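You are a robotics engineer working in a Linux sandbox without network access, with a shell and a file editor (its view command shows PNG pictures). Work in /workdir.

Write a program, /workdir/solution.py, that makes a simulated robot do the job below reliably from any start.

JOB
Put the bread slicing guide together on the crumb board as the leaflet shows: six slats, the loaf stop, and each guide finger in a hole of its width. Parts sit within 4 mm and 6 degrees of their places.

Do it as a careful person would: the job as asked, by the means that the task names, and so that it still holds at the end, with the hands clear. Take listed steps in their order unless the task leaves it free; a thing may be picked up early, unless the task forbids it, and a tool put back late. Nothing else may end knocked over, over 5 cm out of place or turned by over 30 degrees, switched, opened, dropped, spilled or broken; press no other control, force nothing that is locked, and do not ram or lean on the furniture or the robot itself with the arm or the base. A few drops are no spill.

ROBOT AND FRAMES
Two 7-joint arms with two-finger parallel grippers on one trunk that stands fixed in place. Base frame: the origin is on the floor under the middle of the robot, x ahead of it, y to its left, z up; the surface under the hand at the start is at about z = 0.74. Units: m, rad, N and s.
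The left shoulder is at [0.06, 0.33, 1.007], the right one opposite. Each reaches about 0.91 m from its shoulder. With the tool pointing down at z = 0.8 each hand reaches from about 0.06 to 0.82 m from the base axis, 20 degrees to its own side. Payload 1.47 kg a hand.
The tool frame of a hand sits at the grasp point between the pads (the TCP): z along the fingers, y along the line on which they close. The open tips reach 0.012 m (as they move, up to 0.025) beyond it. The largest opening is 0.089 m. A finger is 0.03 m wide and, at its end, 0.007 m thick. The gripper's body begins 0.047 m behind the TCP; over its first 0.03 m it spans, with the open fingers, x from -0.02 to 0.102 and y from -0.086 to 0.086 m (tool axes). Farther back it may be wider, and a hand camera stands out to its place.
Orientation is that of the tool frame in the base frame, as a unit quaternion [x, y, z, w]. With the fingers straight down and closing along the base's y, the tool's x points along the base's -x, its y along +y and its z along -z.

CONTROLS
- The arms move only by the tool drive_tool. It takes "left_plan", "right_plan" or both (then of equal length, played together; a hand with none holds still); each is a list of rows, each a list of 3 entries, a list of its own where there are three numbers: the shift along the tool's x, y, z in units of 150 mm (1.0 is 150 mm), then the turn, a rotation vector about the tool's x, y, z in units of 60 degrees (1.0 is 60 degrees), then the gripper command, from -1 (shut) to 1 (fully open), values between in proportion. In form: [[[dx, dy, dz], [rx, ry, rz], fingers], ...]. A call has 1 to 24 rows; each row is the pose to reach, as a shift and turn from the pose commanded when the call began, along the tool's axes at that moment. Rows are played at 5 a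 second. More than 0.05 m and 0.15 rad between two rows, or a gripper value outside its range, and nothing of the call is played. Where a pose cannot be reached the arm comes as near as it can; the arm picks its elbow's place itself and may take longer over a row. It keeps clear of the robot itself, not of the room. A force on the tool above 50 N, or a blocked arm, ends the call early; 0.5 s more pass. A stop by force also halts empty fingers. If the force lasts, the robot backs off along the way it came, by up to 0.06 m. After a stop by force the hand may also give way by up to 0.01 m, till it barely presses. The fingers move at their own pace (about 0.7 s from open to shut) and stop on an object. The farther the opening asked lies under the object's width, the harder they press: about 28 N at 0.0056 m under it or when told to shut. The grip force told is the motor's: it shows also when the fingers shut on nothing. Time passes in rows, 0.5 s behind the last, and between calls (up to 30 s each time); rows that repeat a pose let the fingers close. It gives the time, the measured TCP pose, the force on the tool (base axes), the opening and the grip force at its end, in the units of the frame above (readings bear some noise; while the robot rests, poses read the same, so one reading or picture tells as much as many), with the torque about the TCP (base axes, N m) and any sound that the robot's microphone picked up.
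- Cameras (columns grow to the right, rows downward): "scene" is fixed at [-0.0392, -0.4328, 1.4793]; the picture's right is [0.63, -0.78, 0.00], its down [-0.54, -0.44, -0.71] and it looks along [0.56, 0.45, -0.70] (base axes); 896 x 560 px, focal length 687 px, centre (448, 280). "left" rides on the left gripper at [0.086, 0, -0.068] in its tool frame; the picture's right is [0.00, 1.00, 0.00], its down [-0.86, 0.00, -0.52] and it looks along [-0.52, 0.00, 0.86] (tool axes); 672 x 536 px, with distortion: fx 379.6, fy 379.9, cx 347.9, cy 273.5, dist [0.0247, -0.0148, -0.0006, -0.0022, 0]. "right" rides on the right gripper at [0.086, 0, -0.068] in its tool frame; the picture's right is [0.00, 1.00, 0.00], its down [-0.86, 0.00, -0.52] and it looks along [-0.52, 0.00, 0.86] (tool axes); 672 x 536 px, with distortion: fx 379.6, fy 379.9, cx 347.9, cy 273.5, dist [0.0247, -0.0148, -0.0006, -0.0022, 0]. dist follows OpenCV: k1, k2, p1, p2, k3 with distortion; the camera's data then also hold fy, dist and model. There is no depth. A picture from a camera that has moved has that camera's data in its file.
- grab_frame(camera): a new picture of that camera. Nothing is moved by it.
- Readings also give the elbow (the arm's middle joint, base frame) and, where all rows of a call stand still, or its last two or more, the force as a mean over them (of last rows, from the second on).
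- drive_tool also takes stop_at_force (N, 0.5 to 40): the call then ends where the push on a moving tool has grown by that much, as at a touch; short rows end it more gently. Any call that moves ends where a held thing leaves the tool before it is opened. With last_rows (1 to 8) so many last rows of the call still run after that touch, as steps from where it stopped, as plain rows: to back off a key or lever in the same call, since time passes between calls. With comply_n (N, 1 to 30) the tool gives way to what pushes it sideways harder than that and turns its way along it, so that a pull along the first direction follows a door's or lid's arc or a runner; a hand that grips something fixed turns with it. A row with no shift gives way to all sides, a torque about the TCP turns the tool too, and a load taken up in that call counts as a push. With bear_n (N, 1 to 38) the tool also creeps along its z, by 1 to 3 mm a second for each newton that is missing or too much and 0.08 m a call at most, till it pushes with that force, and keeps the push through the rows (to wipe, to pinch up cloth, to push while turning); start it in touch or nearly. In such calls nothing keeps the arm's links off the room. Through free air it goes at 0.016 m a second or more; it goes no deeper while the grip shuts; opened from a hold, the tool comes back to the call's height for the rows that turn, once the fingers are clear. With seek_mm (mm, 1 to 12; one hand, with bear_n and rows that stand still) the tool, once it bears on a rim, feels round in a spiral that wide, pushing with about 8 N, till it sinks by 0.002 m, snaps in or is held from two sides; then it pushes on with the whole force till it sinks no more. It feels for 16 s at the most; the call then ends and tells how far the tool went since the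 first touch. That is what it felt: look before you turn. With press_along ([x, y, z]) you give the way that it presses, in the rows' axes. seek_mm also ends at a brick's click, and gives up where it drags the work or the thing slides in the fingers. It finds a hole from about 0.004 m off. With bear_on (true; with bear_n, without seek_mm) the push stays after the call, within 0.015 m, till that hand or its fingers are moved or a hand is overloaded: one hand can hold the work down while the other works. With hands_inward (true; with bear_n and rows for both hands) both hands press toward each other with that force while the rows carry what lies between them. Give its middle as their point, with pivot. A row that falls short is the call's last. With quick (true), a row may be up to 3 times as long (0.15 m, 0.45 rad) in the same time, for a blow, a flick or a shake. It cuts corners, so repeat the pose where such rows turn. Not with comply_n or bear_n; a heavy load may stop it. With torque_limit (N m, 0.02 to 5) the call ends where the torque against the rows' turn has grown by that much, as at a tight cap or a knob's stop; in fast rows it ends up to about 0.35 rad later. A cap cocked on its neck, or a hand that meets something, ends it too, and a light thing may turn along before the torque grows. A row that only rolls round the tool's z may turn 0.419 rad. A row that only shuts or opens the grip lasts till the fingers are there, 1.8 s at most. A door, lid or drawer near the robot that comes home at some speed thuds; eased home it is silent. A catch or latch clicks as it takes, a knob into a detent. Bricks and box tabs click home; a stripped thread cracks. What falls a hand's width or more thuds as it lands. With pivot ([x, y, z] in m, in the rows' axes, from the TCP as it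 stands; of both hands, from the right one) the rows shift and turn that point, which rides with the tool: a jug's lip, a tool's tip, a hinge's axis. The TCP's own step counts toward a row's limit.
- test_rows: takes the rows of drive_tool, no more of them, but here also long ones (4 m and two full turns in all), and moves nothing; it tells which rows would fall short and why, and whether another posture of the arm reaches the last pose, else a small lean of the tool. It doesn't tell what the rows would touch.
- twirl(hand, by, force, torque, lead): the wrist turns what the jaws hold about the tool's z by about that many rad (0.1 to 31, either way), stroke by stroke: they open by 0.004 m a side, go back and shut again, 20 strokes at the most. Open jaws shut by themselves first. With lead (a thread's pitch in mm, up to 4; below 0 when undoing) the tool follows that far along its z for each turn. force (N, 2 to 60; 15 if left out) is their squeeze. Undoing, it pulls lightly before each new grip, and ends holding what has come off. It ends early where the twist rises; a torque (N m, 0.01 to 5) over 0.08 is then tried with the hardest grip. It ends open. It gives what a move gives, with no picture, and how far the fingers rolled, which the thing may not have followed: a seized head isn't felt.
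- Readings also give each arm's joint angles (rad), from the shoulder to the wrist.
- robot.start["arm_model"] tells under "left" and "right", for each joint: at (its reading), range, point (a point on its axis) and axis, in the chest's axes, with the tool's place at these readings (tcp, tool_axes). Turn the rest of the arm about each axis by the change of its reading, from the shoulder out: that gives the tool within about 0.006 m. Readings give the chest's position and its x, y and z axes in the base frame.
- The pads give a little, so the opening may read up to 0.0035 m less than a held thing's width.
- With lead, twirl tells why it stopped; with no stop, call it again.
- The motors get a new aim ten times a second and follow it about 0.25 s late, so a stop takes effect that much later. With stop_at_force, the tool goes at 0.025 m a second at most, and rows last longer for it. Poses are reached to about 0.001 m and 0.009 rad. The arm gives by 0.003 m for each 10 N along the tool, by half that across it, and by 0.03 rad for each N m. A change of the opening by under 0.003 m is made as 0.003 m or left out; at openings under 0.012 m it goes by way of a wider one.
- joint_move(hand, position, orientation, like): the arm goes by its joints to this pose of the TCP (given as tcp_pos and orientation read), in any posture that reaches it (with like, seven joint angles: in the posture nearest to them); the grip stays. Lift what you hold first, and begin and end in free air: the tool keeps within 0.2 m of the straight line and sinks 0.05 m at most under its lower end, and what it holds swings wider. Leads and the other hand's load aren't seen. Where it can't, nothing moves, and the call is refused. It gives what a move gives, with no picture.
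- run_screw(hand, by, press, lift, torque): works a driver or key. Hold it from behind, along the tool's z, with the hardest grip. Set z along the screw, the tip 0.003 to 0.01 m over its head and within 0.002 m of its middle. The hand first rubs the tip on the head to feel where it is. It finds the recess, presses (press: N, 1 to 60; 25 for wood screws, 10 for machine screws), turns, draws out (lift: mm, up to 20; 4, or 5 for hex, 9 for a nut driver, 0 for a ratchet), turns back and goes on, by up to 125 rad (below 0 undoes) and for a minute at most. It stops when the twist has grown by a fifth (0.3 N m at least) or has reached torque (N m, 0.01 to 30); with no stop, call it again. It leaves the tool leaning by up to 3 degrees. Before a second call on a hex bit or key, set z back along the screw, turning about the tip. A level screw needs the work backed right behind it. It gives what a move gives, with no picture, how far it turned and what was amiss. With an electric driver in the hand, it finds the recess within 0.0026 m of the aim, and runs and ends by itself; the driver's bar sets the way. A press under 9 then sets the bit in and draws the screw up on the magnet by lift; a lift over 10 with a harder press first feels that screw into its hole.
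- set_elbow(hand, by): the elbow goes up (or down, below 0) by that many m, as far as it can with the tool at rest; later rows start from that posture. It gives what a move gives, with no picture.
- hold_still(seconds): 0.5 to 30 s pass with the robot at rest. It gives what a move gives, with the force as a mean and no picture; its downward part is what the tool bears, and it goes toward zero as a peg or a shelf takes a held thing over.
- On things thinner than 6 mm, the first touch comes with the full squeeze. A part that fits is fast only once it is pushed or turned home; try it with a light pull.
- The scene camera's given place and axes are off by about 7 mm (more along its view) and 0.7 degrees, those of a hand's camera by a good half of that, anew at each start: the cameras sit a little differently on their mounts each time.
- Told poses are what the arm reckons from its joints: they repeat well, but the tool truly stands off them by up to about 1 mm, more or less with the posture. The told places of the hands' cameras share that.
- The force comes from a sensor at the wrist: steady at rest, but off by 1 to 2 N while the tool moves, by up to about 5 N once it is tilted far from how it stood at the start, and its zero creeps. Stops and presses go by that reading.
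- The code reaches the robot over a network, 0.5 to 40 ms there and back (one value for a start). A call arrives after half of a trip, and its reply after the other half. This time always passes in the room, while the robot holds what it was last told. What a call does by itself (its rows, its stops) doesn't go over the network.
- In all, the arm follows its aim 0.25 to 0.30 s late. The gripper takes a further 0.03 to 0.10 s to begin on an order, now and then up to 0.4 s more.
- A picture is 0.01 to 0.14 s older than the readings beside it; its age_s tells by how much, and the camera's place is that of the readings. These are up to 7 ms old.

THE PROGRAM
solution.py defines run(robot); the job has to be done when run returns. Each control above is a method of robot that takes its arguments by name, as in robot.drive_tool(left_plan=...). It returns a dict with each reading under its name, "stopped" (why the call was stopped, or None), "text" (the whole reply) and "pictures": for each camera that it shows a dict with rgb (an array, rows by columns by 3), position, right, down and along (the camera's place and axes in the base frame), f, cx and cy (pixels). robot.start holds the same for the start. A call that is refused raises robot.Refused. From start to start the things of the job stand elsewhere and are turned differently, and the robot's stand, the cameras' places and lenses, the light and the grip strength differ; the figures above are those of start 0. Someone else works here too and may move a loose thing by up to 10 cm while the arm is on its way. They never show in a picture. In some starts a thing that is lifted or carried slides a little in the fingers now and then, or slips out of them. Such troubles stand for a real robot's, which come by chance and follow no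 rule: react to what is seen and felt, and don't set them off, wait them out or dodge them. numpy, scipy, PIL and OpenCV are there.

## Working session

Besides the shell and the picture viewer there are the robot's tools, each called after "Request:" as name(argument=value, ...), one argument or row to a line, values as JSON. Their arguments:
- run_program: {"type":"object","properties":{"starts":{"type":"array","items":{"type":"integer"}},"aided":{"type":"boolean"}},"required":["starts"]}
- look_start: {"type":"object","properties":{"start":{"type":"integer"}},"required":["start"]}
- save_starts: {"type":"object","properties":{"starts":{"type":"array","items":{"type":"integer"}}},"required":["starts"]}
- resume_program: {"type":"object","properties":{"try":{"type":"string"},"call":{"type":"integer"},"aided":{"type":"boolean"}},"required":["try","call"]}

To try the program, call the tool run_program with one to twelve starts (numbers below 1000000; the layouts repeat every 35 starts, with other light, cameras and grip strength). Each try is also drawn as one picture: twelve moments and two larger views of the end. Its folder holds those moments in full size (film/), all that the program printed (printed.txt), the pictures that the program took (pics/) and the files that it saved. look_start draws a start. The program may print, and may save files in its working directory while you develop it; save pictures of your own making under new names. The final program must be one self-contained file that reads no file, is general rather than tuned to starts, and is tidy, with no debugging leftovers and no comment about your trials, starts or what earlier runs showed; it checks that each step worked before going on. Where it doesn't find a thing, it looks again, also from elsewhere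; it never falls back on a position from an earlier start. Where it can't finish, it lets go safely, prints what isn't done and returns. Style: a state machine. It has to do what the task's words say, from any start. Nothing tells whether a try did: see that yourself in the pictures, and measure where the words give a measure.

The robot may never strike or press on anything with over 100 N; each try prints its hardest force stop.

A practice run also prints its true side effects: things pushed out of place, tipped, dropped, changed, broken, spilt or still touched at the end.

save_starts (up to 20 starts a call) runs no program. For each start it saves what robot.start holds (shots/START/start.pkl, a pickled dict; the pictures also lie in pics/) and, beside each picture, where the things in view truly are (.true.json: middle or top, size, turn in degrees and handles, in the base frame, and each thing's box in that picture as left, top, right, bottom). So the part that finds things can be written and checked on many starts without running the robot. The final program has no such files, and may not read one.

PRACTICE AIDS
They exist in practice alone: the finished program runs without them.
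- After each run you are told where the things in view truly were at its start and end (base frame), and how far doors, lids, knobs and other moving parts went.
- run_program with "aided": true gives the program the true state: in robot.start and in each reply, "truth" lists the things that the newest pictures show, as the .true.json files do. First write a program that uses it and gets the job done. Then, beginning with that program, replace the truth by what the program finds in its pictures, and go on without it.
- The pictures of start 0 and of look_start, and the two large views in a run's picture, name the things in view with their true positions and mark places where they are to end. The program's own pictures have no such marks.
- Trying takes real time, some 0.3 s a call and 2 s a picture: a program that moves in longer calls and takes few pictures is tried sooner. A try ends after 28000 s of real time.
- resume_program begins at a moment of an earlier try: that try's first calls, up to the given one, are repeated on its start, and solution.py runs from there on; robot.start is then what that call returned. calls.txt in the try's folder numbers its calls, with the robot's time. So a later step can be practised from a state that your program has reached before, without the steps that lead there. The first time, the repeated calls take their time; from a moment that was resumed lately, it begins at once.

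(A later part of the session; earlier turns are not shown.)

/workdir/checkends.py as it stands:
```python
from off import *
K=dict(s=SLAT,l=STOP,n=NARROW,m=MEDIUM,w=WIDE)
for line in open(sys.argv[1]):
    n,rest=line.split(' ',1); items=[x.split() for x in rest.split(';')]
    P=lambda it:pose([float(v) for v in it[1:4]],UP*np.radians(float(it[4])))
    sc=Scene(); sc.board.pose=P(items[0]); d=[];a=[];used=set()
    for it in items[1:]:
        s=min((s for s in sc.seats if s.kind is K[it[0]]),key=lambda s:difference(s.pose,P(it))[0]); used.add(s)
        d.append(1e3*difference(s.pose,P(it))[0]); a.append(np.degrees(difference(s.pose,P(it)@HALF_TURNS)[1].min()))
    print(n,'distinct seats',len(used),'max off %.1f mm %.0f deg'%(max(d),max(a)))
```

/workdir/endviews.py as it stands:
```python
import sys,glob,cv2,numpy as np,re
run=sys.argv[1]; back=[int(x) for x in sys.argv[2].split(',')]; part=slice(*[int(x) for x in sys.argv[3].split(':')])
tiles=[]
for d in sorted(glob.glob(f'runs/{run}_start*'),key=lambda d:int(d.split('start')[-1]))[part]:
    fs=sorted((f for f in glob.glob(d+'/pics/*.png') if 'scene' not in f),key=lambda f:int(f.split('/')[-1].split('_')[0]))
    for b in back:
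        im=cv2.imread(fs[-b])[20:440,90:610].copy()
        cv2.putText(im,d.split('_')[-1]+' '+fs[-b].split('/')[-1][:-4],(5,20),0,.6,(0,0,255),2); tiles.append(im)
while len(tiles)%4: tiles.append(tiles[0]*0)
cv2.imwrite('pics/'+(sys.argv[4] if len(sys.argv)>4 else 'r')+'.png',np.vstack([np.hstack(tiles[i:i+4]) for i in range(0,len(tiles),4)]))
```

```bash
cd /workdir && cat > ends032.txt <<'EOF'
247 b .562 .022 .756 -96;s .567 .071 .766 -96;s .555 -.046 .766 -96;s .563 .032 .766 84;s .559 -.007 .766 -96;s .571 .11 .766 -96;s .551 -.084 .766 84;l .573 .141 .79 84;n .492 .131 .802 -96;n .49 .115 .802 -96;m .487 .074 .802 84;m .488 .096 .802 -96;w .484 .048 .802 -96;w .64 .002 .802 84;n .651 .115 .802 84;n .649 .099 .802 84
248 b .588 -.014 .756 -90;s .587 .074 .766 -89;s .588 -.043 .766 -89;s .588 .035 .766 90;s .588 -.004 .766 90;s .589 -.082 .766 91;s .589 -.121 .766 90;l .588 .105 .79 -90;n .507 .086 .803 90;n .507 .07 .802 -90;m .508 .029 .802 -90;m .507 .051 .802 -90;w .668 -.026 .802 90;w .508 .003 .802 -90;n .667 .071 .802 90;n .667 .087 .802 -90
249 b .519 .119 .756 86;s .515 .07 .766 -94;s .524 .186 .766 -94;s .517 .109 .766 86;s .527 .225 .766 86;s .512 .031 .766 -94;s .521 .148 .766 85;l .509 0 .79 -94;n .591 .012 .802 -94;n .431 .024 .802 86;m .434 .059 .802 86;m .593 .047 .802 86;w .439 .136 .802 86;w .437 .107 .802 86;n .592 .028 .802 -94;n .432 .04 .802 -94
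252 b .53 .093 .756 149;s .572 .067 .766 149;s .606 .047 .766 -31;s .505 .107 .766 149;s .539 .088 .766 149;s .472 .128 .766 -31;s .439 .148 .766 149;l .632 .031 .79 -31;n .575 -.028 .802 149;n .645 .118 .802 149;m .545 -.009 .802 149;m .526 .002 .802 149;w .504 .015 .802 149;w .479 .03 .802 -31;n .562 -.019 .802 -31;n .658 .109 .802 -32
253 b .492 .064 .756 -86;s .489 .113 .766 94;s .498 -.004 .766 -86;s .486 .152 .766 -86;s .5 -.043 .766 -86;s .494 .035 .766 94;s .492 .073 .766 -86;l .484 .182 .79 -86;n .406 .142 .802 94;n .405 .158 .803 -86;m .408 .124 .802 94;m .409 .101 .802 -86;w .412 .075 .802 -86;w .573 .057 .802 -85;n .565 .155 .802 -86;n .564 .171 .802 94
255 b .538 .112 .756 -86;s .535 .161 .766 94;s .541 .084 .766 -86;s .546 .005 .766 -86;s .531 .199 .766 94;s .538 .122 .766 94;s .544 .045 .766 -86;l .529 .231 .79 94;n .452 .19 .802 94;n .451 .206 .802 -86;m .453 .172 .802 -86;m .455 .149 .802 -86;w .459 .094 .802 94;w .457 .124 .802 -86;n .61 .219 .802 94;n .612 .203 .802 94
257 b .536 .091 .756 -88;s .54 -.016 .766 -88;s .536 .101 .766 92;s .538 .062 .766 92;s .538 .023 .766 92;s .534 .179 .766 -88;s .535 .14 .766 92;l .533 .21 .79 -88;n .453 .173 .802 92;n .453 .19 .803 92;m .454 .154 .802 92;m .455 .132 .802 -88;w .456 .106 .802 92;w .457 .077 .802 -88;n .613 .195 .802 92;n .613 .179 .802 92
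258 b .592 .059 .756 -100;s .609 .146 .766 -101;s .601 .107 .766 -100;s .58 -.008 .766 79;s .594 .069 .766 -100;s .587 .03 .766 -100;s .573 -.046 .766 79;l .614 .176 .79 80;n .529 .157 .802 80;n .532 .174 .802 -100;m .525 .139 .802 80;m .521 .117 .802 80;w .511 .063 .802 -100;w .517 .091 .802 -100;n .689 .144 .802 -101;n .686 .129 .802 80
260 b .592 .072 .756 -90;s .591 .004 .766 -91;s .592 .043 .766 90;s .592 .121 .766 90;s .593 .16 .766 -91;s .591 -.035 .766 90;s .592 .082 .766 89;l .592 .191 .79 -91;n .512 .173 .802 90;n .512 .158 .802 -90;m .512 .138 .802 90;m .512 .117 .802 90;w .512 .091 .802 -90;w .511 .061 .802 90;n .673 .172 .802 90;n .672 .156 .802 90
261 b .538 -.01 .756 162;s .622 -.036 .766 -18;s .547 -.013 .766 162;s .473 .011 .766 163;s .436 .023 .766 162;s .585 -.025 .766 162;s .511 -.001 .766 162;l .651 -.046 .79 -18;n .594 -.112 .802 162;n .61 -.116 .802 162;m .577 -.106 .802 162;m .604 .053 .802 163;w .502 -.083 .802 -18;w .551 .07 .802 -18;n .658 .036 .803 -18;n .643 .041 .802 163
262 b .433 .094 .756 -83;s .436 .066 .766 -83;s .422 .182 .766 97;s .432 .104 .766 -83;s .446 -.012 .766 -83;s .427 .143 .766 -83;s .442 .027 .766 -83;l .418 .212 .79 -83;n .343 .169 .802 97;n .34 .185 .802 -83;m .345 .15 .802 97;m .348 .128 .802 97;w .351 .102 .802 97;w .514 .092 .802 -83;n .499 .205 .802 -83;n .501 .189 .802 -83
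263 b .538 .063 .756 175;s .51 .065 .766 -5;s .626 .055 .766 -5;s .47 .069 .766 175;s .587 .058 .766 -5;s .432 .072 .766 175;s .548 .062 .766 175;l .657 .052 .79 -5;n .631 -.026 .802 -5;n .615 -.025 .802 175;m .597 -.023 .802 -5;m .574 -.021 .802 175;w .549 -.019 .802 175;w .519 -.016 .802 175;n .63 .135 .802 175;n .646 .133 .803 -5
EOF
python checkends.py ends032.txt; python endviews.py 032 1,4 0:6 e1; python endviews.py 032 1,4 6:12 e2; ls runs/032_start262; head -5 runs/032_start262/calls.txt
```

```text
247 distinct seats 15 max off 1.7 mm 0 deg
248 distinct seats 15 max off 1.5 mm 1 deg
249 distinct seats 15 max off 1.7 mm 1 deg
252 distinct seats 15 max off 1.1 mm 1 deg
253 distinct seats 15 max off 1.8 mm 1 deg
255 distinct seats 15 max off 1.5 mm 0 deg
257 distinct seats 15 max off 1.2 mm 0 deg
258 distinct seats 15 max off 2.1 mm 1 deg
260 distinct seats 15 max off 1.5 mm 1 deg
261 distinct seats 15 max off 1.5 mm 1 deg
262 distinct seats 15 max off 1.6 mm 0 deg
263 distinct seats 15 max off 1.2 mm 0 deg
calls.txt
film
film.png
pics
printed.txt
solution.py
1 3.7 s joint_move
2 4.7 s drive_tool
3 8.1 s joint_move
4 9.0 s drive_tool
5 9.8 s joint_move
```

View /workdir/pics/e1.png

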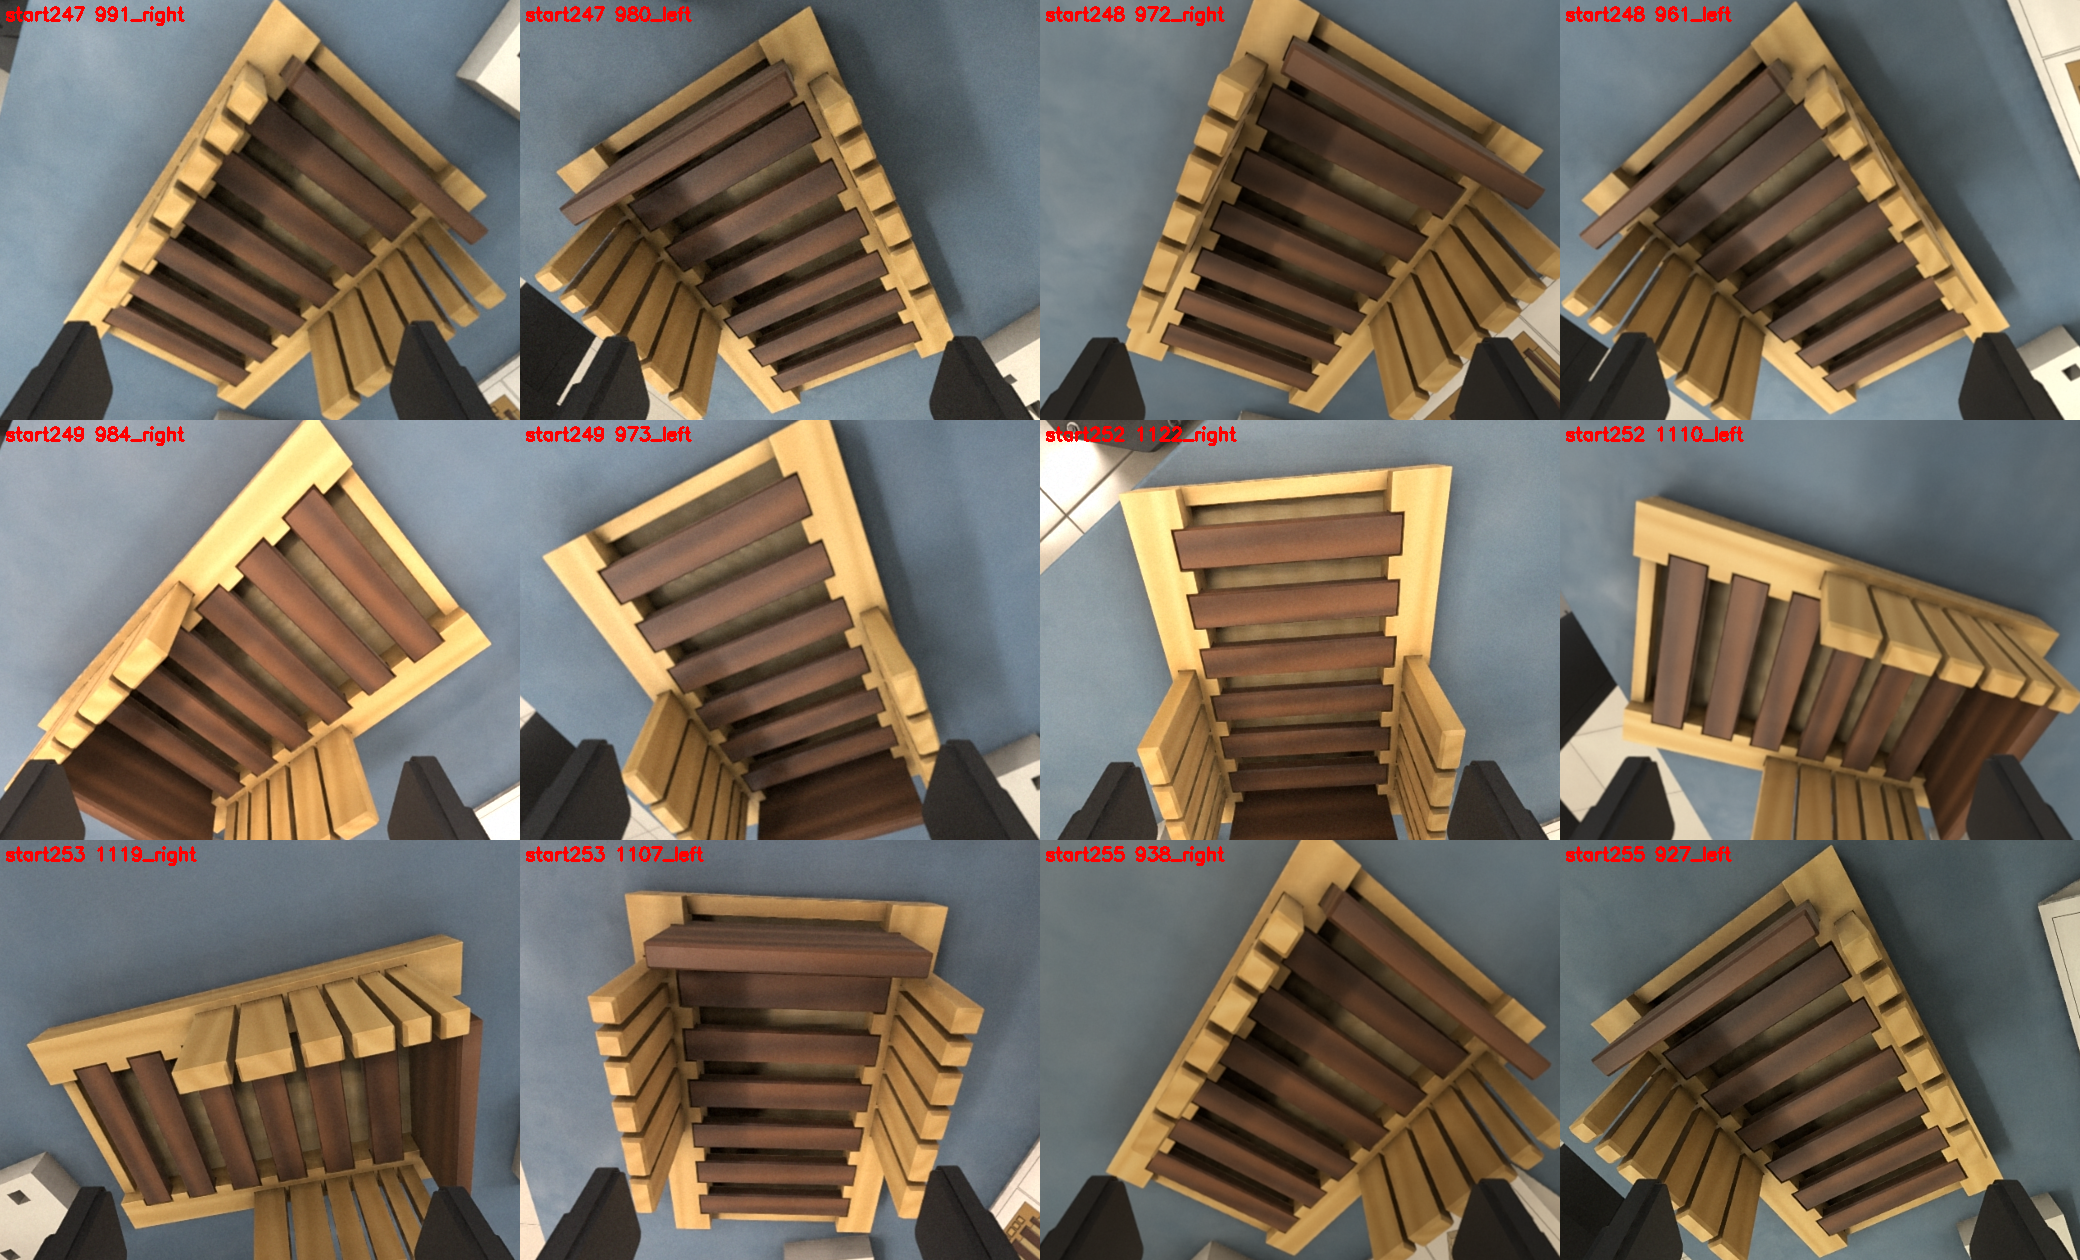

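View /workdir/pics/e2.png

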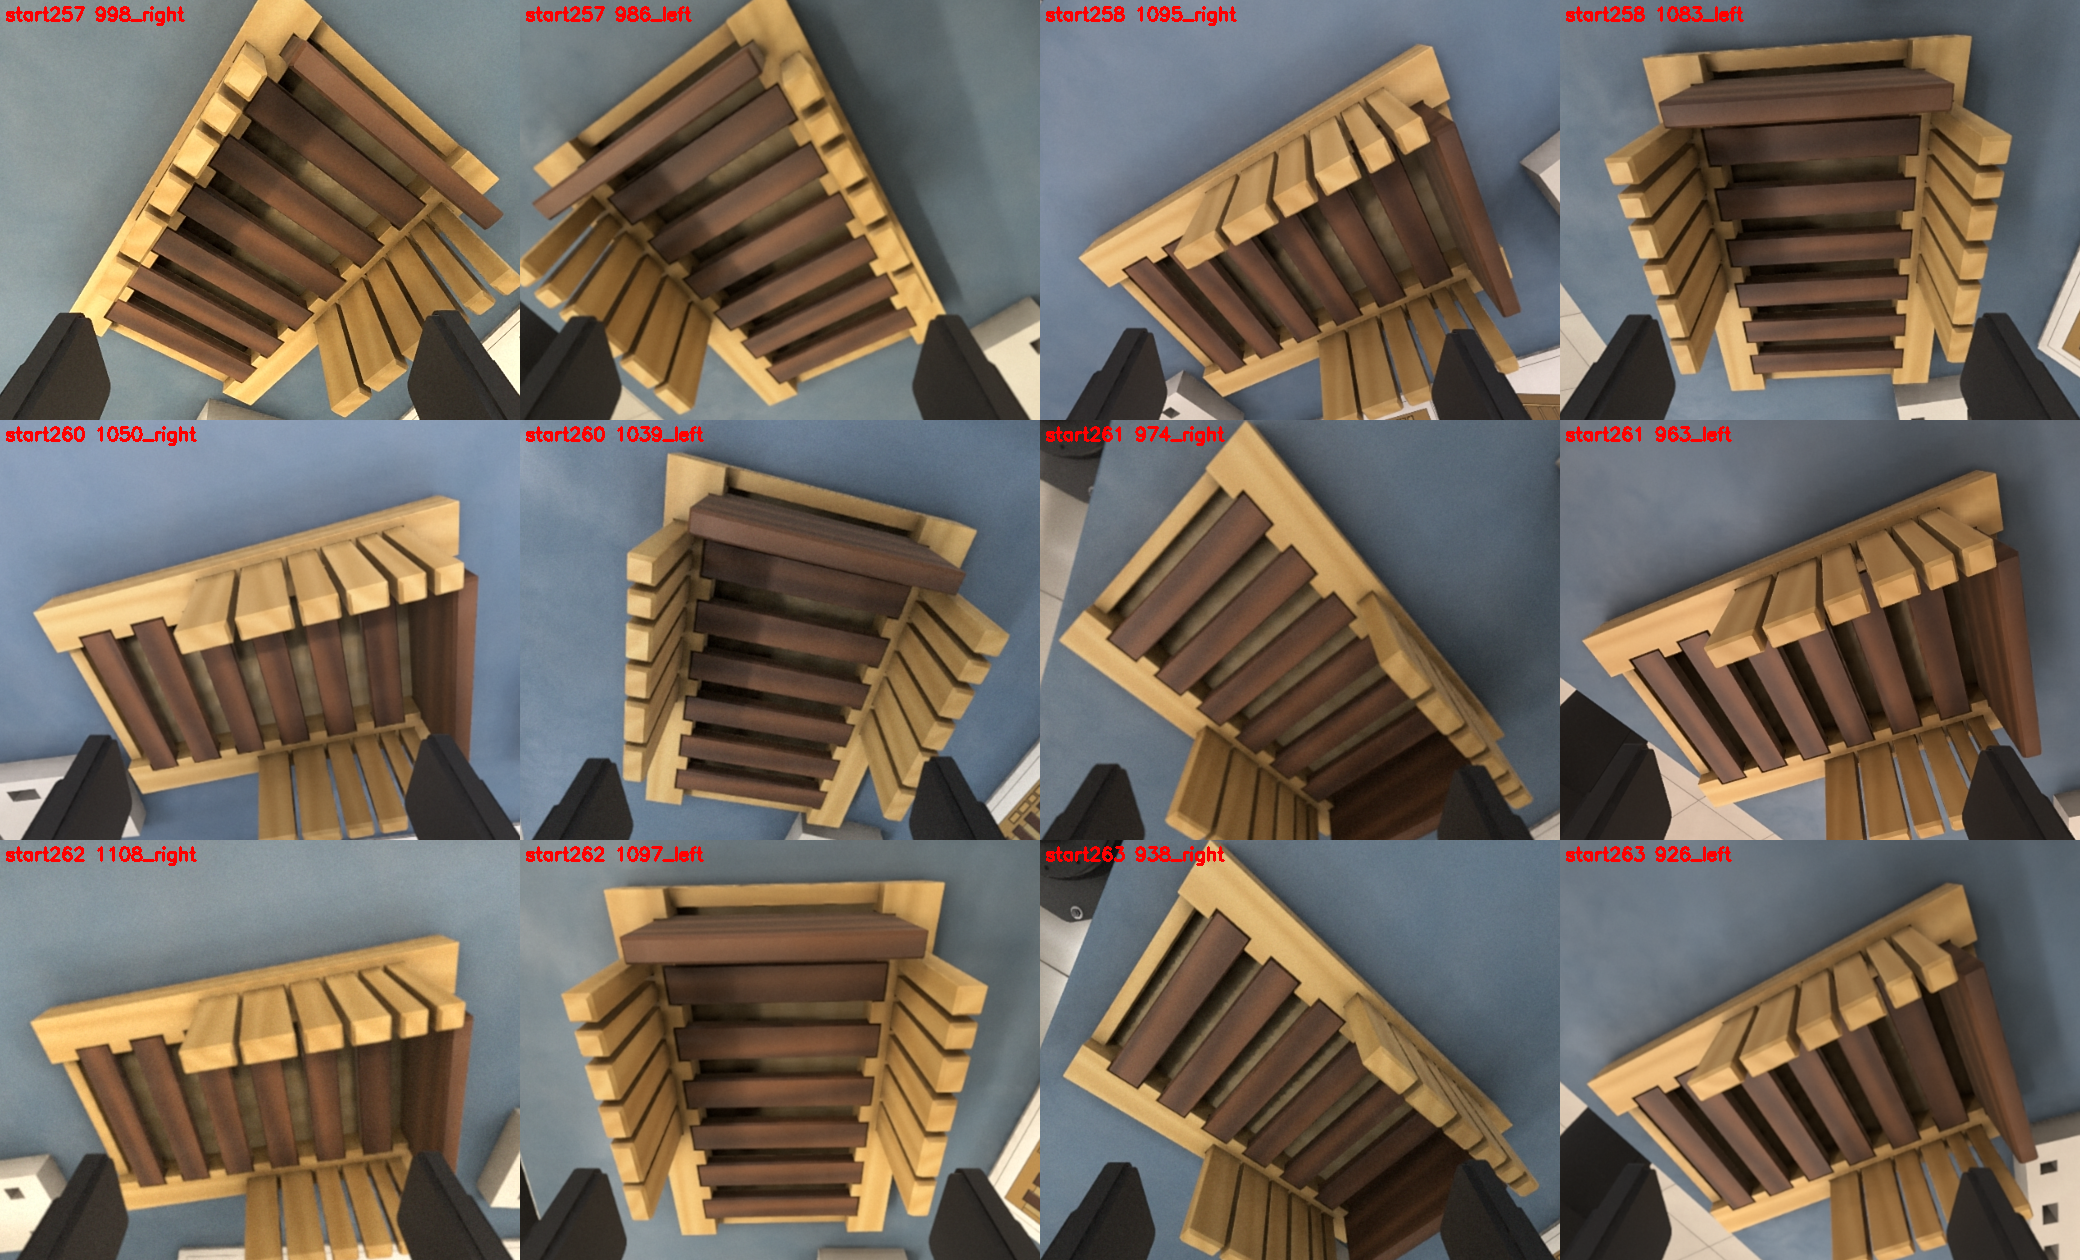

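```bash
cd /workdir && cmp solution.py bak/v9/solution_final.py && cmp solution.py runs/032_start262/solution.py && echo same
```

```text
same
```

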